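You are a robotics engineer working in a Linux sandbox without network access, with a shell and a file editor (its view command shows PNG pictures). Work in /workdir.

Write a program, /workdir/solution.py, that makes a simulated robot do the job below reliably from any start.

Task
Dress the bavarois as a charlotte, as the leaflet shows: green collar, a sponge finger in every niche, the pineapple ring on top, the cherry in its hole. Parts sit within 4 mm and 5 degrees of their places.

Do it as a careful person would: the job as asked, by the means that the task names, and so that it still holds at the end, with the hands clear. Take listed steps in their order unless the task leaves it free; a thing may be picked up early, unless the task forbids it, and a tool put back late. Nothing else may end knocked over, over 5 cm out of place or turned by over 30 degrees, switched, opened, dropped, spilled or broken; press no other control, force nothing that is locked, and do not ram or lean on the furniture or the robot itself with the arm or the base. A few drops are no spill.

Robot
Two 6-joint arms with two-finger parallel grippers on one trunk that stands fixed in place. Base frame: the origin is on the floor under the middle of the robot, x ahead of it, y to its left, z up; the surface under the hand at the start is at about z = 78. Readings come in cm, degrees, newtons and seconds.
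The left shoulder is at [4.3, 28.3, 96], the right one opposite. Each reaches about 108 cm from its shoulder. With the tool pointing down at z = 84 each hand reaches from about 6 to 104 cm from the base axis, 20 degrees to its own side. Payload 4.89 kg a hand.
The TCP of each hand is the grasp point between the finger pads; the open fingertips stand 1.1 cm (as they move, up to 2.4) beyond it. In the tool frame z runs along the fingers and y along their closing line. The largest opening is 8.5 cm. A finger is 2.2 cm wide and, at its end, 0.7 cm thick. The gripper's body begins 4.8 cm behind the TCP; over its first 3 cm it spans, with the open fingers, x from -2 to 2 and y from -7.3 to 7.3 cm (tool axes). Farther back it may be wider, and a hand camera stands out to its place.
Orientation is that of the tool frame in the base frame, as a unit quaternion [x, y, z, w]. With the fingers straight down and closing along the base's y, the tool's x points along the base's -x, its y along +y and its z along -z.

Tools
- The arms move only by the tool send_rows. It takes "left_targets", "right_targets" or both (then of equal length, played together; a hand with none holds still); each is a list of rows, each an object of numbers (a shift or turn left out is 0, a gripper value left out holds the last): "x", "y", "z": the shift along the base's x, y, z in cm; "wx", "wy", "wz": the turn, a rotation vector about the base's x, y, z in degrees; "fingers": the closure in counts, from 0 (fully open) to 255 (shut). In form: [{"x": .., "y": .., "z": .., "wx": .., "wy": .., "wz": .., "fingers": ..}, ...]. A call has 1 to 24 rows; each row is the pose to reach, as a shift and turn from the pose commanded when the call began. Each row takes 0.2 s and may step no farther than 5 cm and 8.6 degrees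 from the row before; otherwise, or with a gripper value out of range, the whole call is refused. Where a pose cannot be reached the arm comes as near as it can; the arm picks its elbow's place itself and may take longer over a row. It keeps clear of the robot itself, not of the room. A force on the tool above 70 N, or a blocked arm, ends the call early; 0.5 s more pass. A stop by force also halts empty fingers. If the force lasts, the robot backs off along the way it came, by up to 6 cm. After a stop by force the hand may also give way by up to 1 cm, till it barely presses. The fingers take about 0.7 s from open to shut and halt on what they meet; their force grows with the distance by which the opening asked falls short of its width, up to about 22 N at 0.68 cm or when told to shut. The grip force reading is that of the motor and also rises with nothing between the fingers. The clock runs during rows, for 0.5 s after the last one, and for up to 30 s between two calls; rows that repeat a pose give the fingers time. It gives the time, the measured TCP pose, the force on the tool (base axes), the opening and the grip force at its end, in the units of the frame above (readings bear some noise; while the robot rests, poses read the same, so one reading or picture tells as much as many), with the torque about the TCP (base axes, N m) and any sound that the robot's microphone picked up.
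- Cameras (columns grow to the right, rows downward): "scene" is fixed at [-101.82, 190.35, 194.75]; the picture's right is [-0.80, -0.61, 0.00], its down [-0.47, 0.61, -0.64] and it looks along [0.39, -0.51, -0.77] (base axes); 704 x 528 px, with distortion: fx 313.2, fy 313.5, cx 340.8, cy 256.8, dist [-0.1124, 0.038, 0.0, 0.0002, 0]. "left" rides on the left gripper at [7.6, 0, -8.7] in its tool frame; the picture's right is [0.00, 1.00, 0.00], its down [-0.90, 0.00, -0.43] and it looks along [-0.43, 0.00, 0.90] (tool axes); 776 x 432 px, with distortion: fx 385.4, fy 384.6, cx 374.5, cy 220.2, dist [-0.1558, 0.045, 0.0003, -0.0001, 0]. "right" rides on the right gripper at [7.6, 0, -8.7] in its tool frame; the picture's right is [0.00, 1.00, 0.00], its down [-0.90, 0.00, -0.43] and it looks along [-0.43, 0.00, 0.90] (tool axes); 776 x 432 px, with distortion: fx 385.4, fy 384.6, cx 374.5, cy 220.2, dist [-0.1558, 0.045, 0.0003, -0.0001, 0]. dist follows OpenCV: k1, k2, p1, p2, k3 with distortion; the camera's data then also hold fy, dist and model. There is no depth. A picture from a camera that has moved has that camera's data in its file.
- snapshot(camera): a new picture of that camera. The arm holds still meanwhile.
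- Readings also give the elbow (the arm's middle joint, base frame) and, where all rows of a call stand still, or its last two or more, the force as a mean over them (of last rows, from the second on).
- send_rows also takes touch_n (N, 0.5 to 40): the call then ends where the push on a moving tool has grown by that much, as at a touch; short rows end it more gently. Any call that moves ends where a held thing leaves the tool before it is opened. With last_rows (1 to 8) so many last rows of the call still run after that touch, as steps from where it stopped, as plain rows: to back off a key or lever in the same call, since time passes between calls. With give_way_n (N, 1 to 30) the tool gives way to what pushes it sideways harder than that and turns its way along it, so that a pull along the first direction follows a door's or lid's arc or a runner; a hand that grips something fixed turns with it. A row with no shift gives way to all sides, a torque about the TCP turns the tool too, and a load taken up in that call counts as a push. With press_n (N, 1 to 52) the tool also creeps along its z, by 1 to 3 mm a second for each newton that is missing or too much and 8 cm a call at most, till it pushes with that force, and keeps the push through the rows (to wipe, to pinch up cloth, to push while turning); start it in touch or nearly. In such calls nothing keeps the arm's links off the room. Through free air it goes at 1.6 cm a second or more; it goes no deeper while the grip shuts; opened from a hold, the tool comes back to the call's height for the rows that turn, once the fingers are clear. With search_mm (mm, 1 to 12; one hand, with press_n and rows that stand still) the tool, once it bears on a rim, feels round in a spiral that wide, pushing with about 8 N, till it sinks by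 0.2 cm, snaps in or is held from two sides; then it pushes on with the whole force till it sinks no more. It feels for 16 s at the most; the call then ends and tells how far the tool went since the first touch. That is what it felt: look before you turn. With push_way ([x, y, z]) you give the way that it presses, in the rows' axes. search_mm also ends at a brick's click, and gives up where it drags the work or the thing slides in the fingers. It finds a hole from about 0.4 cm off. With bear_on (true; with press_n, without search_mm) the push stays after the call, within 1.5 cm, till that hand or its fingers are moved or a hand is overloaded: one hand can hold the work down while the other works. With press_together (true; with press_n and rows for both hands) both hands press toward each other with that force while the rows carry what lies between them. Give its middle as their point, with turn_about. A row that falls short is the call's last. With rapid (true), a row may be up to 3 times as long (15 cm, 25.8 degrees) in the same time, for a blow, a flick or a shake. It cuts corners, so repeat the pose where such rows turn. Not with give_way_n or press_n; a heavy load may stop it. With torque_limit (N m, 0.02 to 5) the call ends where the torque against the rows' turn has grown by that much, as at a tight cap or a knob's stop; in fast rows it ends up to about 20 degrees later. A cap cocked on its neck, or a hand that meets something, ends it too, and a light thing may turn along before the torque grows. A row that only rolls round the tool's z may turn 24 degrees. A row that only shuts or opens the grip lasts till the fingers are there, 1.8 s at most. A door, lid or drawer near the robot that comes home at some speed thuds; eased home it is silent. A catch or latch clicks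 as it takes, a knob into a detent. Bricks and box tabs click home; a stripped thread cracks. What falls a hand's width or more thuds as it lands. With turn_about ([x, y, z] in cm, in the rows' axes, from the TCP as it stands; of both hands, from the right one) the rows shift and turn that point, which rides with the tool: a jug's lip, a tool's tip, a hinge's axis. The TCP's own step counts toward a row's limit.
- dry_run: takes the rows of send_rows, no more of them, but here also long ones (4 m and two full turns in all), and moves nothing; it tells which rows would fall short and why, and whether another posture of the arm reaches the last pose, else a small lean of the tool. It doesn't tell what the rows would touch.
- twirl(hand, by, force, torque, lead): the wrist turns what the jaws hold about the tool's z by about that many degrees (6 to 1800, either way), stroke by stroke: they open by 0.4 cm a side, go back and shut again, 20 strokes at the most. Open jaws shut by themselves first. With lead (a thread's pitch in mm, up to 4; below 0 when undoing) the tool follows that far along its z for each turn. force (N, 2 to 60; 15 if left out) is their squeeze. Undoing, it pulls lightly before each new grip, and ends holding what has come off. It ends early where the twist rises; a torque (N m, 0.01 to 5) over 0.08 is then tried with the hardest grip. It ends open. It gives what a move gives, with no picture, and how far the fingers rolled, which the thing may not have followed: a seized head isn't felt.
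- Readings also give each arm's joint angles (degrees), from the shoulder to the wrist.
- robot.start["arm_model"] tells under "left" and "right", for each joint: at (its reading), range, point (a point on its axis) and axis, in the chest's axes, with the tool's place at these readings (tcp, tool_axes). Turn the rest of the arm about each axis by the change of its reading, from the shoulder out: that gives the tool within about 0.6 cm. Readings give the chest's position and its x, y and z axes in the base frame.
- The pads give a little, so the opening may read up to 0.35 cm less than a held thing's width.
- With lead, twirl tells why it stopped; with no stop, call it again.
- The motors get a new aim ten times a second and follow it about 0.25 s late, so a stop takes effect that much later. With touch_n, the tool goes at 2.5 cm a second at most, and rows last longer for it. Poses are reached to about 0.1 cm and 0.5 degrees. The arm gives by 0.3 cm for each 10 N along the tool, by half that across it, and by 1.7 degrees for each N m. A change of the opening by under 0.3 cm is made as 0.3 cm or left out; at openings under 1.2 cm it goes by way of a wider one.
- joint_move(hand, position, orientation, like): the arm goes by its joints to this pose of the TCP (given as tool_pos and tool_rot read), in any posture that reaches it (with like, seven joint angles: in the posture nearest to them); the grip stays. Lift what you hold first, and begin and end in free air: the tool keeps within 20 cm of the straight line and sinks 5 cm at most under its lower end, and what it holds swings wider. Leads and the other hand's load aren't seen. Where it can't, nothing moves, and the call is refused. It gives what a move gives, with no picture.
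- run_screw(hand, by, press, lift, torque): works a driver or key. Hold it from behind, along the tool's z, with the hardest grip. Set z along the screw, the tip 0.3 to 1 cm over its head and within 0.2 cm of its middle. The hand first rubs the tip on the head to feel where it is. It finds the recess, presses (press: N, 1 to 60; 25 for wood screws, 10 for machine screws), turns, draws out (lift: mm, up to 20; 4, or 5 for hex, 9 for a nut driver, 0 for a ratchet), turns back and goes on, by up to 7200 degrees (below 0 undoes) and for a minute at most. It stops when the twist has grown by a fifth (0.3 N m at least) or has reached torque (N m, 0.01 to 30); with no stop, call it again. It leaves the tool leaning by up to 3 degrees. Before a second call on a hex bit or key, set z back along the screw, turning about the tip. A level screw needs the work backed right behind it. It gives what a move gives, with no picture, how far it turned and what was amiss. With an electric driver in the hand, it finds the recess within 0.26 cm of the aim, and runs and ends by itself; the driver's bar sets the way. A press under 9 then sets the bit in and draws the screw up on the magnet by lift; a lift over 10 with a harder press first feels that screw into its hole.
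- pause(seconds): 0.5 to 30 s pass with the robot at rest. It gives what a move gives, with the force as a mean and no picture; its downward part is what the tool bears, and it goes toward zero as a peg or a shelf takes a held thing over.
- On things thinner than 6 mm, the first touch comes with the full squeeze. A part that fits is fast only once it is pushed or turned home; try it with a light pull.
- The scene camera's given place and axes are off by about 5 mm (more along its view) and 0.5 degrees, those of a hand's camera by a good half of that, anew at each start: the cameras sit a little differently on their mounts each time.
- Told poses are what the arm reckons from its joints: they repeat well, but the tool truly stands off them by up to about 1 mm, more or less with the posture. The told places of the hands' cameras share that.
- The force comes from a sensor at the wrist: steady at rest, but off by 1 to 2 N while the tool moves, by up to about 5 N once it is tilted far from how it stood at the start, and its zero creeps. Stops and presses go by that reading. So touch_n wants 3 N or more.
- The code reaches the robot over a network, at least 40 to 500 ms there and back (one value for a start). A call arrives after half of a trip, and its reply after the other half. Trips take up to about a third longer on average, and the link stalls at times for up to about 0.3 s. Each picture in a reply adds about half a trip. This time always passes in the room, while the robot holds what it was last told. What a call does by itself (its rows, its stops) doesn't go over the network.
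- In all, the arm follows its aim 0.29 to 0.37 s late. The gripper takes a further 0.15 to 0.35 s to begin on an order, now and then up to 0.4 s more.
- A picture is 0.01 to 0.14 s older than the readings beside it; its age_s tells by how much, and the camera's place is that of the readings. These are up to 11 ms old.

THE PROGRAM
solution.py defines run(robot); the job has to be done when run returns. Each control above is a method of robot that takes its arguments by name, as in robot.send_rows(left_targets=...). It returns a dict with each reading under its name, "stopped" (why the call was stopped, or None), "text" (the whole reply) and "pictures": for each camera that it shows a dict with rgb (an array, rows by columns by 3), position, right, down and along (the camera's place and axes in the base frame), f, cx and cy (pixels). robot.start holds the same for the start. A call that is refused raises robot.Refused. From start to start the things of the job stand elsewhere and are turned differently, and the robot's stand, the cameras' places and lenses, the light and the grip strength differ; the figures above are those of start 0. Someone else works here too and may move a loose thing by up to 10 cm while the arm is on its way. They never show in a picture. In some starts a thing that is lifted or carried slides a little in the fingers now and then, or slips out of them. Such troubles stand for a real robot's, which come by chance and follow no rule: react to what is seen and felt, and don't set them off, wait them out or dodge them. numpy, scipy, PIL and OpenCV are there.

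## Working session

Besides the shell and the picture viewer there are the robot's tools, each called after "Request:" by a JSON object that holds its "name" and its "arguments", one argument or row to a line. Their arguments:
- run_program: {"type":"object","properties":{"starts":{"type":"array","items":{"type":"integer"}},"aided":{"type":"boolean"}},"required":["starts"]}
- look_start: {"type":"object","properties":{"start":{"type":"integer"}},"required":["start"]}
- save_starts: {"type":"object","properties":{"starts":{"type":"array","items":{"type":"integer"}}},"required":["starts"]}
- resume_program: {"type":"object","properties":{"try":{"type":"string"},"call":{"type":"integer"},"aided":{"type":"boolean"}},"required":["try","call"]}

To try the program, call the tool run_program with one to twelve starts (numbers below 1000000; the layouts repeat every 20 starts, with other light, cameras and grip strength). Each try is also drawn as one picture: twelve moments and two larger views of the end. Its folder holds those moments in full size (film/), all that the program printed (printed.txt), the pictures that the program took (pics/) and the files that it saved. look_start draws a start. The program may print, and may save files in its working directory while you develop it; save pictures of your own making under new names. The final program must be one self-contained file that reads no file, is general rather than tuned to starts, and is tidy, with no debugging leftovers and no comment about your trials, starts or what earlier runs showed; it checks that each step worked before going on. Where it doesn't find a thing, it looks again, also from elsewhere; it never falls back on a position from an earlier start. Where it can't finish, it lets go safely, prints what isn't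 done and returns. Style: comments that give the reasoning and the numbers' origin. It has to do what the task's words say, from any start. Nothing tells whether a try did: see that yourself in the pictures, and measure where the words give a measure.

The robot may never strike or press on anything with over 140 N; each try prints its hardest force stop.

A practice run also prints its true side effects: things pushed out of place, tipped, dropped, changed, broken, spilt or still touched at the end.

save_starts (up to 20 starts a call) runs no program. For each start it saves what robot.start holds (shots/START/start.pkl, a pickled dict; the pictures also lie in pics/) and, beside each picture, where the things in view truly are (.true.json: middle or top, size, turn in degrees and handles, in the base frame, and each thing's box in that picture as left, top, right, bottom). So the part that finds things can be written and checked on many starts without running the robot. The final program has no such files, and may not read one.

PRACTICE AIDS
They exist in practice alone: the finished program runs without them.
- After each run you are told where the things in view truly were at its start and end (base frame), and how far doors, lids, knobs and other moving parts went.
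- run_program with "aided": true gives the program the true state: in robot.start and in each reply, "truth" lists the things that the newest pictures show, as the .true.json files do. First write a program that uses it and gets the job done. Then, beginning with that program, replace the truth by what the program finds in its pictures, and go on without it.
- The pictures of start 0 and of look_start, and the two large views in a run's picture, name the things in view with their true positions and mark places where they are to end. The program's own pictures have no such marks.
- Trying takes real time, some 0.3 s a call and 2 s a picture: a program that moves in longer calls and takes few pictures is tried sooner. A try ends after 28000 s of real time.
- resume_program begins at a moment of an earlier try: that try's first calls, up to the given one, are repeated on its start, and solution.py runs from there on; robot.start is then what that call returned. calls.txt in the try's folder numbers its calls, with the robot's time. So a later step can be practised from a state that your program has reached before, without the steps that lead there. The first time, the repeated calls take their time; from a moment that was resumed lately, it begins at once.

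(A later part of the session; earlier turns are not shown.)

View /workdir/c.png

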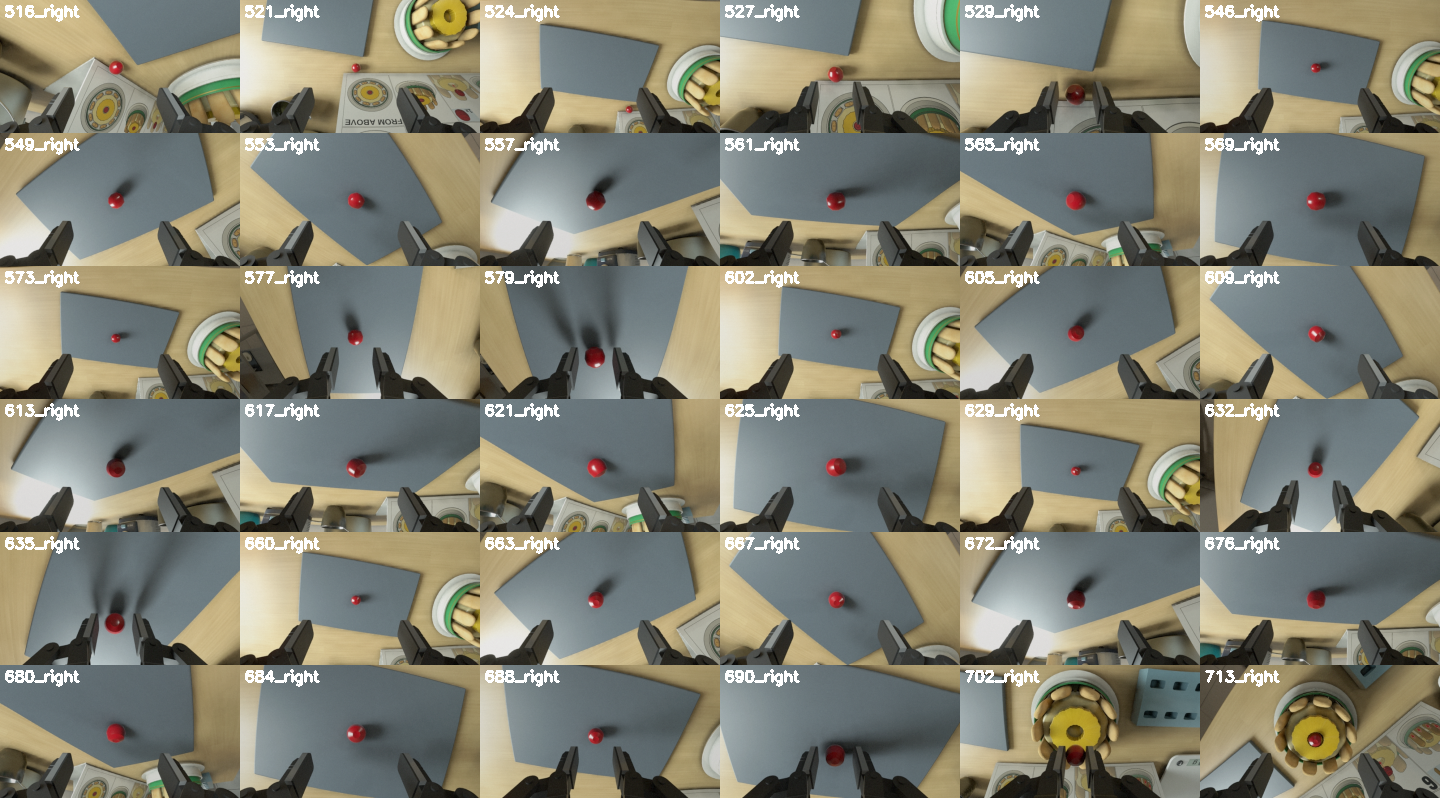

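```bash
cd /workdir && cmp solution.py runs/030_start319/solution.py && cmp solution.py runs/029_start300/solution.py && echo same; grep -n -i -E "open\(|pickle|truth|imread|imwrite|np\.load|note\(|trial|start [0-9]|debug|TODO" solution.py; sed -n 200,640p solution.py
```

```text
same
        gain = 1 + rr * (k1 + rr * (k2 + rr * k3))
        return self.centre + self.focal * np.stack(
            [x * gain + 2 * p1 * x * y + p2 * (rr + 2 * x * x),
             y * gain + 2 * p2 * x * y + p1 * (rr + 2 * y * y)], -1)

    def cover(self, solids, margin=2):
        """The mask of the pixels that these convex solids hide."""
        mask = np.zeros(self.size, np.uint8)
        for solid in solids:
            hull = cv2.convexHull(np.int32(np.round(self.project(solid))))
            cv2.fillConvexPoly(mask, hull, 1)
        return cv2.dilate(mask, np.ones((2 * margin + 1,) * 2, np.uint8))

    def sample(self, image, pixels, outside=0.0):
        pixels = np.float32(pixels)
        flat = pixels.reshape(len(pixels), -1, 2) if pixels.size else None
        if flat is None:
            return np.zeros(pixels.shape[:-1])
        return cv2.remap(image, flat, None, cv2.INTER_LINEAR, borderMode=cv2.BORDER_CONSTANT,
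                         borderValue=outside).reshape(pixels.shape[:-1])

    def unhidden(self, pixels, mask=0):
        return self.sample(np.float32(self.blind | mask), pixels, outside=1) == 0

    def cue(self, name):
        """A map that is higher on the thing of that colour than on what lies round it."""
        if name not in self.cues:
            a, b = self.a, self.b
            if name in HUES:
                value = -np.hypot(a - HUES[name][0], b - HUES[name][1])
            else:
                value = {"green": lambda: np.minimum(-a, b),
                         "yellow": lambda: np.minimum(a + b, b),
                         "lit yellow": lambda: self.cue("yellow") + 0.4 * self.light,
                         "red": lambda: np.minimum(a, a + b) - np.maximum(b, 0),
                         "pale": lambda: 0.3 * self.light + self.cue("cream"),
                         "cool": lambda: -a - b,
                         "dark": lambda: -0.4 * self.light}[name]()
            self.cues[name] = np.float32(value)
        return self.cues[name]

    def likeness(self, names):
        """From 0 to 1, how surely each pixel has one of these colours.  Each ramp
        spans the gap between a colour's own cue and that of the other materials."""
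        ramps = {"green": (0.12, 0.3), "yellow": (0.5, 0.7), "red": (0.3, 0.6)}
        maps = []
        for name in names:
            low, high = ramps.get(name, (-0.19, -0.11))
            maps.append(np.clip((self.cue(name) - low) / (high - low), 0, 1))
        return np.max(maps, 0)

    def mask(self, names):
        """The pixels that have one of these colours, with a margin."""
        return cv2.dilate(np.uint8(self.likeness(names) > 0.5), np.ones((5, 5), np.uint8))

    def shows(self, name, points, hidden=0):
        """For each of these points that is in sight, whether it has that colour."""
        pixels = self.project(points)
        return (self.sample(self.mask([name]), pixels) > 0)[self.unhidden(pixels, hidden)].tolist()


# ----------------------------------------------------------------------------
# Outlines.  A shape is a function of a view and a pose that gives its visible
# edges as a list of (points in its own frame, outward normals in the picture,
# the cue that falls across them).
# ----------------------------------------------------------------------------
def silhouette(view, pose, solid, spacing=5.0):
    """Points every few pixels on the outline of a convex solid, and their normals."""
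    pixels = view.project(pose(solid))
    order = cv2.convexHull(np.float32(pixels), returnPoints=False).ravel()
    order = np.r_[order, order[0]]
    run = np.r_[0, np.cumsum(np.linalg.norm(np.diff(pixels[order], axis=0), axis=1))]
    marks = np.linspace(0, run[-1], int(np.clip(run[-1] / spacing, 24, 240)), endpoint=False)
    points = np.stack([np.interp(marks, run, column) for column in solid[order].T], 1)
    pixels = view.project(pose(points))
    along = unit(np.roll(pixels, -1, 0) - np.roll(pixels, 1, 0))
    return points, np.c_[along[:, 1], -along[:, 0]]


def level_edge(view, pose, points, outward):
    """The picture's normals of an edge that is level in the shape's own frame."""
    pixels = view.project(pose(points))
    along = unit(view.project(pose(points + 0.05 * np.cross(Z, outward))) - pixels)
    normals = np.c_[along[:, 1], -along[:, 0]]
    side = np.sum(normals * (view.project(pose(points + 0.05 * outward)) - pixels), 1)
    return points, normals * np.sign(side)[:, None]


def facing(view, pose, points, normals):
    """The cosine between a surface's normals and the way to the camera."""
    return np.sum(unit(pose.inverse()(view.eye.p) - points) * normals, -1)


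def sight_radius(view, pose, points, z):
    """How far from the shape's axis the lines of sight to these points pass height z."""
    eye = pose.inverse()(view.eye.p)
    share = (z - points[:, 2:]) / (eye[2] - points[:, 2:])
    return np.linalg.norm((points + share * (eye - points))[:, :2], axis=1)


def edge(view, pose, outline, cue, hidden=0, keep=True):
    points, normals = outline
    keep = keep & view.unhidden(view.project(pose(points)), hidden)
    return points[keep], normals[keep], cue


def tube_solid(radius, low, high):
    return np.vstack([circle(radius, low, 60), circle(radius, high, 60)])


def tube_shape(inner, outer, height, cue, hole_cue, unclear=(0, 0), solids=()):
    """A flat ring.  Where its wall faces the camera by a cosine within the unclear range,
    the edge is left out."""
    def shape(view, pose):
        def clear(points, side):
            cosine = facing(view, pose, points, side * unit(points * (1, 1, 0)))
            return (cosine <= unclear[0]) | (cosine > unclear[1])

        hidden = view.cover(solids)
        outline = silhouette(view, pose, tube_solid(outer, -height / 2, height / 2))
        edges = [edge(view, pose, outline, cue, hidden, clear(outline[0], 1))]
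        for z in (height / 2, -height / 2):
            # The hole's outline is made of the parts of each rim that show through the other.
            rim = circle(inner, z, int(20 + 10 * inner))
            outline = level_edge(view, pose, rim, -unit(rim * (1, 1, 0)))
            shows = (sight_radius(view, pose, rim, -z) < inner) & clear(rim, -1)
            edges.append(edge(view, pose, outline, hole_cue, hidden, shows))
        return edges
    return shape


def collar_shape(seated_in=None):
    """At a grazing angle the collar's gold stripe would pass for its edge.
    In the dish only its upper rim shows, where the wall faces away."""
    if seated_in is None:
        return tube_shape(COLLAR_IN, COLLAR_OUT, COLLAR_H, "green", "green", (-0.1, 0.4))
    return tube_shape(COLLAR_IN, COLLAR_OUT, COLLAR_H, "green", "green", (-0.1, 1),
                      [seated_in(CREAM)])


def ring_shape(solids=()):
    return tube_shape(RING_IN, RING_OUT, RING_H, "yellow", "lit yellow", solids=solids)


def convex_shape(solid, cue, solids=(), above=-np.inf):
    """A convex thing, seen past other solids and only above a height in its own frame."""
    def shape(view, pose):
        outline = silhouette(view, pose, solid, 3.0)
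        return [edge(view, pose, outline, cue, view.cover(solids), outline[0][:, 2] > above)]
    return shape


def sponge_solid():
    """Its section lies between an ellipse and a box."""
    x, y, _ = circle(1, 0, 24).T
    section = np.c_[np.sign(x) * abs(x) ** 0.6 * SPONGE_W / 2,
                    np.sign(y) * abs(y) ** 0.6 * SPONGE_T / 2, np.ones(24)]
    dome = [section * (np.cos(t), np.cos(t), SPONGE_H / 2 - SPONGE_DOME * (1 - np.sin(t)))
            for t in np.linspace(0, 1.45, 7)]
    return np.vstack(dome + [section * (1, 1, -SPONGE_H / 2)])


SPONGE = sponge_solid()
BALL = np.vstack([circle(np.cos(t), np.sin(t), 32) for t in np.linspace(-1.5, 1.5, 17)])
COLLAR_RIM = circle(COLLAR_IN, COLLAR_H / 2, 360)
RING = tube_solid(RING_OUT, -RING_H / 2, RING_H / 2)
CREAM = np.vstack([circle(CREAM_R / np.cos(np.pi / NICHES), z, NICHES) @ turn(180 / NICHES * Z)
                   for z in (LEDGE_Z, CREAM_Z)])


def held_sponge_shape(view, pose):
    """Only a finger's ends tell how far off it is.  Its long sides, which look too close
    together where the light falls on them, get a sixth of the points."""
    points, normals = silhouette(view, pose, SPONGE, 3.0)
    keep = (abs(points[:, 2]) > SPONGE_H / 2 - 0.9) | (np.arange(len(points)) % 6 == 0)
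    return [edge(view, pose, (points, normals), "sponge", keep=keep)]


def round_the_dish(points, outward):
    """An edge of the first niche, which lies along the dish's x, copied to all niches."""
    turns = [turn(360 / NICHES * k * Z).T for k in range(NICHES)]
    return (np.vstack([points @ each for each in turns]),
            np.vstack([np.tile(outward @ each, (len(points), 1)) for each in turns]))


def dish_shape(solids=()):
    """The plate's rim, the bavarois' flats and the pockets' mouths."""
    across, depth = np.linspace(-1.1, 1.1, 7), np.linspace(5.35, 6.25, 4)
    flats = round_the_dish(corners((CREAM_R,), across, (CREAM_EDGE_Z,)), X)
    mouths = [round_the_dish(corners((POCKET_OUT,), across, (LEDGE_Z,)), X)] + [
        round_the_dish(corners(depth, (side * POCKET_HALF,), (LEDGE_Z,)), side * Y)
        for side in (1, -1)]
    rim = circle(PLATE_R, PLATE_Z, 120)

    def shape(view, pose):
        hidden = view.cover(solids)
        below = hidden | view.cover([pose(CREAM)]) | view.mask(["green"])
        wall = view.cover([pose(tube_solid(WALL_R, PLATE_Z, WALL_Z))])
        edges = [edge(view, pose, level_edge(view, pose, rim, unit(rim * (1, 1, 0))), "cool",
                      below | wall),
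                 edge(view, pose, level_edge(view, pose, *flats), "pale", hidden,
                      facing(view, pose, *flats) < -0.02)]
        # A pocket's edge is sharp only where its own wall is out of sight below it.
        return edges + [edge(view, pose, level_edge(view, pose, *mouth), "dark", below,
                             (facing(view, pose, *mouth) > 0.03)
                             & (sight_radius(view, pose, mouth[0], WALL_Z) < 7.0))
                        for mouth in mouths]
    return shape


def box_shape(size, solids=()):
    """A bluish box on the table, as holder and board are.  Above a side face that shows,
    the top's edge has too little contrast, so there the foot's edge is taken."""
    length, width, height = size
    along = np.linspace(-0.47, 0.47, 40)
    sides = [(corners(along * length, (side * width / 2,), (0,)), side * Y) for side in (1, -1)]
    sides += [(corners((side * length / 2,), along * width, (0,)), side * X) for side in (1, -1)]

    def shape(view, pose):
        hidden = view.cover(solids) | view.mask(["green", "yellow", "red"])
        edges = []
        for foot, outward in sides:
            shows = facing(view, pose, foot, outward) > 0.02
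            points = foot + np.outer(~shows, height * Z)
            edges.append(edge(view, pose, level_edge(view, pose, points, outward), "cool", hidden))
        return edges
    return shape


# ----------------------------------------------------------------------------
# Measuring by outlines
# ----------------------------------------------------------------------------
# support: the share of an outline that has its edge.  count: how many points do.
# Grain and wood lend an outline a support of about 0.15 by chance, and a thing in plain view
# has 0.8 or more.  So 0.6 or 0.7 is asked of dish, holder and board, and 0.3 to 0.5 of what
# glints, lies in a shadow or stands among things of its own colour.
Fit = namedtuple("Fit", "pose support count")
Trace = namedtuple("Trace", "points ways offsets found")
GRAIN = 0.06           # how far edges lie from an outline that fits: a pixel, or a scallop
# How far a fit may be expected to move a pose: x, y, z, and the turns about them.
FREE = (2, 2, 1, 10, 10, 10)
STANDING = (2, 2, 0.01, 0.01, 0.01, 10)
SHIFTING = (1, 1, 0.01, 0.01, 0.01, 0.01)


def trace(view, shape, pose, span):
    """Looks for the sharpest edge within span of each point of a shape's outline.
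    Gives the points, the way out across the line of sight, and how far out the edges lie."""
    traces = []
    for points, normals, cue in shape(view, pose):
        points = pose(points)
        pixels = view.project(points)
        slopes = np.stack([np.sum(normals * (view.project(points + 0.01 * way) - pixels), 1)
                           for way in (X, Y, Z)], 1) / 0.01
        reach = max(2.5, span * view.focal[0] / np.linalg.norm(pose.p - view.eye.p))
        steps = np.arange(-reach - 1, reach + 1.01, 0.5)
        line = pixels[:, None] + normals[:, None] * steps[:, None]
        beside = np.c_[normals[:, 1], -normals[:, 0]][:, None]
        profile = sum(view.sample(view.cue(cue), line + k * beside, np.nan) for k in (-1.2, 0, 1.2))
        fall = np.nan_to_num(profile[:, :-4] - profile[:, 4:]) / 3      # over two pixels
        best = np.argmax(fall, 1)
        inner = np.clip(best, 1, fall.shape[1] - 2)
        before, peak, after = (fall[np.arange(len(fall)), inner + k] for k in (-1, 0, 1))
        vertex = (before - after) / np.minimum(2 * (before + after - 2 * peak), -1e-6)
        offsets = steps[inner + 2] + 0.5 * np.clip(vertex, -1, 1)
        traces.append((points, unit(slopes), offsets / (np.linalg.norm(slopes, axis=1) + 1e-9),
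                       (best == inner) & (peak > 0.035)))      # 0.035: above the grain
    return Trace(*(np.concatenate(part) for part in zip(*traces)))


def fit(shape, pose, views, freedom=FREE, span=0.6, calibrate=False):
    """Moves a pose until the shape's outline lies on the edges in all views.

    One more unknown takes up the blur that makes a thing look a little larger or
    smaller.  With calibrate, the error of the views' camera is found as well."""
    camera, guess = views[0].camera, pose
    # A camera's mount is off by about 3 mm and 0.3 degrees.
    mount = (0.3, 0.3, 0.3, 0.4, 0.4, 0.4) if calibrate else (1e-5,) * 6
    spread = np.r_[freedom, mount, 0.008]
    for width in np.r_[span, np.geomspace(span, 0.18, 12 if calibrate else 6)]:
        rows, offsets = [], []
        for view in views:
            points, ways, offset, found = trace(view, shape, pose, width)
            eye = view.eye
            rows.append(np.c_[ways, np.radians(np.cross(points - pose.p, ways)),
                              -ways @ eye.R, -np.radians(np.cross(points - eye.p, ways)) @ eye.R,
                              np.ones(len(points))][found])
            offsets.append(offset[found])
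        rows, offsets = np.vstack(rows) * spread, np.concatenate(offsets)
        so_far = np.r_[pose.p - guess.p, turn_of(pose.R @ guess.R.T), np.zeros(7)]
        if calibrate:
            so_far[6:12] = np.r_[camera.error.p, turn_of(camera.error.R)]
        step = np.zeros(13)
        for scale in np.geomspace(width, max(1.5 * GRAIN, width / 3), 6):
            weights = (1 / GRAIN / (1 + ((offsets - rows @ step) / scale) ** 2)) ** 2
            step = np.linalg.solve(rows.T * weights @ rows + np.eye(13),
                                   rows.T @ (weights * offsets) - so_far / spread)
        step *= spread
        pose = pose.moved(step[:3], step[3:6])
        if calibrate:
            camera.error = camera.error @ Pose(step[6:9], turn(step[9:12]))
    return judge(shape, pose, views)


def judge(shape, pose, views):
    """Which share of the outline has its edge, in the view where that is least."""
    traces = [trace(view, shape, pose, 5 * GRAIN) for view in views]
    hits = [each.found & (abs(each.offsets) < 2 * GRAIN) for each in traces]
    shares = [np.mean(each) for each in hits if len(each) >= 10]
    return Fit(pose, float(min(shares, default=0.0)), int(sum(map(np.sum, hits))))


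# ----------------------------------------------------------------------------
# Which way the cherry lies
# ----------------------------------------------------------------------------
# It rests on one of the faces of its profile, and so leans by one of these angles.
CHERRY_AXES = np.vstack([Z, -Z] + [circle(np.sin(tilt), np.cos(tilt), 72)
                                   for tilt in np.radians([42, 76, 104, 151])])
# Its outline is all but round, but its foot, its shoulder and the dimple in its cap
# each show as a crease.  Here they are for each of those axes.
CREASES = np.array([[circle(radius, z, 60) @ swing(Z, axis).T
                     for radius, z in ((0.49, -1.0), (0.9, 0.7), (0.38, 0.97))]
                    for axis in CHERRY_AXES])


def edge_odds(view, ways):
    """For lines that run these ways, the log odds at each pixel that an edge follows them:
    how much steeper the picture is there than 3 pixels to either side.  Mere shading gives 0."""
    image = np.dstack([view.light, 0.5 * view.a])
    y, x = np.mgrid[-9:10, -9:10]
    for way in np.radians(ways):
        along, across = x * np.cos(way) + y * np.sin(way), y * np.cos(way) - x * np.sin(way)
        narrow, wide = (np.exp(-((across / width) ** 2 + (along / 2) ** 2) / 2)
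                        for width in (0.8, 3))
        steepness = np.sum(cv2.filter2D(image, -1, across * narrow) ** 2, 2) + 1e-4
        yield np.log(0.5 + 0.5 * steepness / cv2.filter2D(steepness, -1, wide / wide.sum()))


def cherry_axis(views, middle):
    """The way in which the cherry's cap points: the axis whose creases the views bear out best."""
    scores = 0
    for view in views:
        centre = fit(convex_shape(BALL, "red"), Pose(middle), [view], SHIFTING, 0.3).pose.p
        pixels = view.project(centre + CREASES)
        along = np.roll(pixels, -1, 2) - np.roll(pixels, 1, 2)
        # The rim mirrors the table, so only creases within 60 degrees of the middle count.
        weights = np.linalg.norm(along, axis=3) * (unit(CREASES) @ unit(view.eye.p - centre) > 0.5)
        odds = np.array(list(edge_odds(view, range(0, 180, 15))))
        ways = np.int32(np.round(np.degrees(np.arctan2(along[..., 1], along[..., 0])) / 15)) % 12
        inside = np.clip(np.int32(np.round(pixels)), 3, np.flip(view.size) - 4)
        columns, rows = np.moveaxis(inside, -1, 0)
        # For the same reason the middle is known only to 3 pixels.
        scores += np.max([np.sum(weights * odds[ways, rows + j, columns + i], (1, 2))
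                          for i in range(-3, 4) for j in range(-3, 4)], 0)
    return CHERRY_AXES[np.argmax(scores)]


# ----------------------------------------------------------------------------
# Finding things by colour
# ----------------------------------------------------------------------------
# A pattern says which colours lie (or, with "no", do not lie) in bands round a
# thing's middle, at a height over it.  The bands follow from the kit's sizes; for an
# oblong thing they run round a box.  The leaflet shows all parts too, but on paper
# instead of bare ground.
Band = namedtuple("Band", "height inner outer colours weight", defaults=(1.0,))
Pattern = namedtuple("Pattern", "bands box", defaults=(None,))
GROUND = "wood slate teal"
DISH_PATTERN = Pattern([Band(1.5, 7.7, 8.7, "grey cream green"),
                        Band(1.5, 7.7, 8.7, "no wood", 0.5),
                        Band(7.0, 0, 3.3, "cream yellow"), Band(0.5, 10, 11.5, GROUND)])
HOLDER_PATTERN = Pattern([Band(3, -1.6, -0.3, "teal sponge"), Band(3, -4, -0.3, "teal", 0.5),
                          Band(3, 1.5, 3, "no teal slate")], np.divide(HOLDER_SIZE[:2], 2))
COLLAR_PATTERN = Pattern([Band(0.3, 6.7, 7.1, "near green"), Band(0, 0, 5, "no green"),
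                          Band(-1, 9.5, 11, GROUND, 0.5)])
RING_PATTERN = Pattern([Band(0.4, 1.9, 3.2, "yellow"), Band(0, 4.5, 5.5, "no yellow"),
                        Band(0, 5, 7, GROUND, 0.5)])
CHERRY_PATTERN = Pattern([Band(0, 0, 0.7, "red"), Band(0, 1.8, 2.5, "no red"),
                          Band(0, 2, 4, GROUND, 0.5)])
BOARD_PATTERN = Pattern([Band(1, -9, -0.3, "slate"), Band(1, -9, -0.3, "no grey", 0.5),
                         Band(1, 1, 2.5, "no slate")], np.divide(BOARD_SIZE[:2], 2))
# The map covers the table as far as the arms reach, in cells about as wide as the collar's wall.
CELL = 0.35
MAP = np.stack(np.meshgrid(np.arange(30, 100, CELL), np.arange(-80, 55, CELL), indexing="ij"), -1)


def plan(view, colours, z):
    """A colour's likeness laid out on the map at height z, and where the view shows that."""
    words = colours.split()
    likeness = view.likeness([word for word in words if word not in ("no", "near")])
    pixels = view.project(np.dstack([MAP, np.full(MAP.shape[:2], z)]))
    if "near" in words:                  # a thin thing counts for 0.6 cm round it
        reach = int(0.6 * view.focal[0] / (view.eye.p[2] - z))
        likeness = cv2.dilate(likeness, cv2.getStructuringElement(cv2.MORPH_ELLIPSE,
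                                                                  (2 * reach + 1,) * 2))
    shown = np.float32(view.unhidden(pixels))
    values = view.sample(likeness, pixels)
    return np.float32(1 - values if "no" in words else values) * shown, shown


def spot(view, pattern, z):
    """The pattern's best matches in a view for a thing at height z, as (score, pose)."""
    plans = [plan(view, band.colours, z + band.height) for band in pattern.bands]
    extent = 0 if pattern.box is None else np.hypot(*pattern.box) + 2
    matches = []
    for yaw in [0] if pattern.box is None else range(0, 180, 8):
        score = 1.0
        for band, (values, shown) in zip(pattern.bands, plans):
            size = int((band.outer + extent) / CELL)
            grid = np.moveaxis(np.mgrid[-size:size + 1, -size:size + 1], 0, -1) * CELL
            if pattern.box is None:
                radius = np.linalg.norm(grid, axis=2)
            else:
                radius = np.max(abs(grid @ turn(yaw * Z)[:2, :2]) - pattern.box, axis=2)
            kernel = np.float32((radius >= band.inner) & (radius <= band.outer))
            total, area = (cv2.filter2D(each, -1, kernel / kernel.sum(),
                                        borderType=cv2.BORDER_CONSTANT) for each in (values, shown))
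            # A quarter of a band may be out of sight at no cost.
            score = score * (1 - band.weight + band.weight * total / np.maximum(area, 0.75))
        score = cv2.GaussianBlur(score, (0, 0), 1.0)
        peaks = (score > 0.3) & (score == cv2.dilate(score, np.ones((15, 15), np.uint8)))
        matches += [(float(score[i, j]), Pose((*MAP[i, j], z), turn(yaw * Z)))
                    for i, j in np.argwhere(peaks)]
    return distinct(matches)


def distinct(matches):
    """Best first, and only the best of those that lie together."""
    kept = []
    for score, pose in sorted(matches, key=lambda match: -match[0]):
        if all(np.linalg.norm((pose.p - other.p)[:2]) > 4 for _, other in kept):
            kept.append((score, pose))
    return kept


# ----------------------------------------------------------------------------
# The hands
# ----------------------------------------------------------------------------
class Setback(Exception):
    """Something did not go as planned; the step may be tried again."""
```

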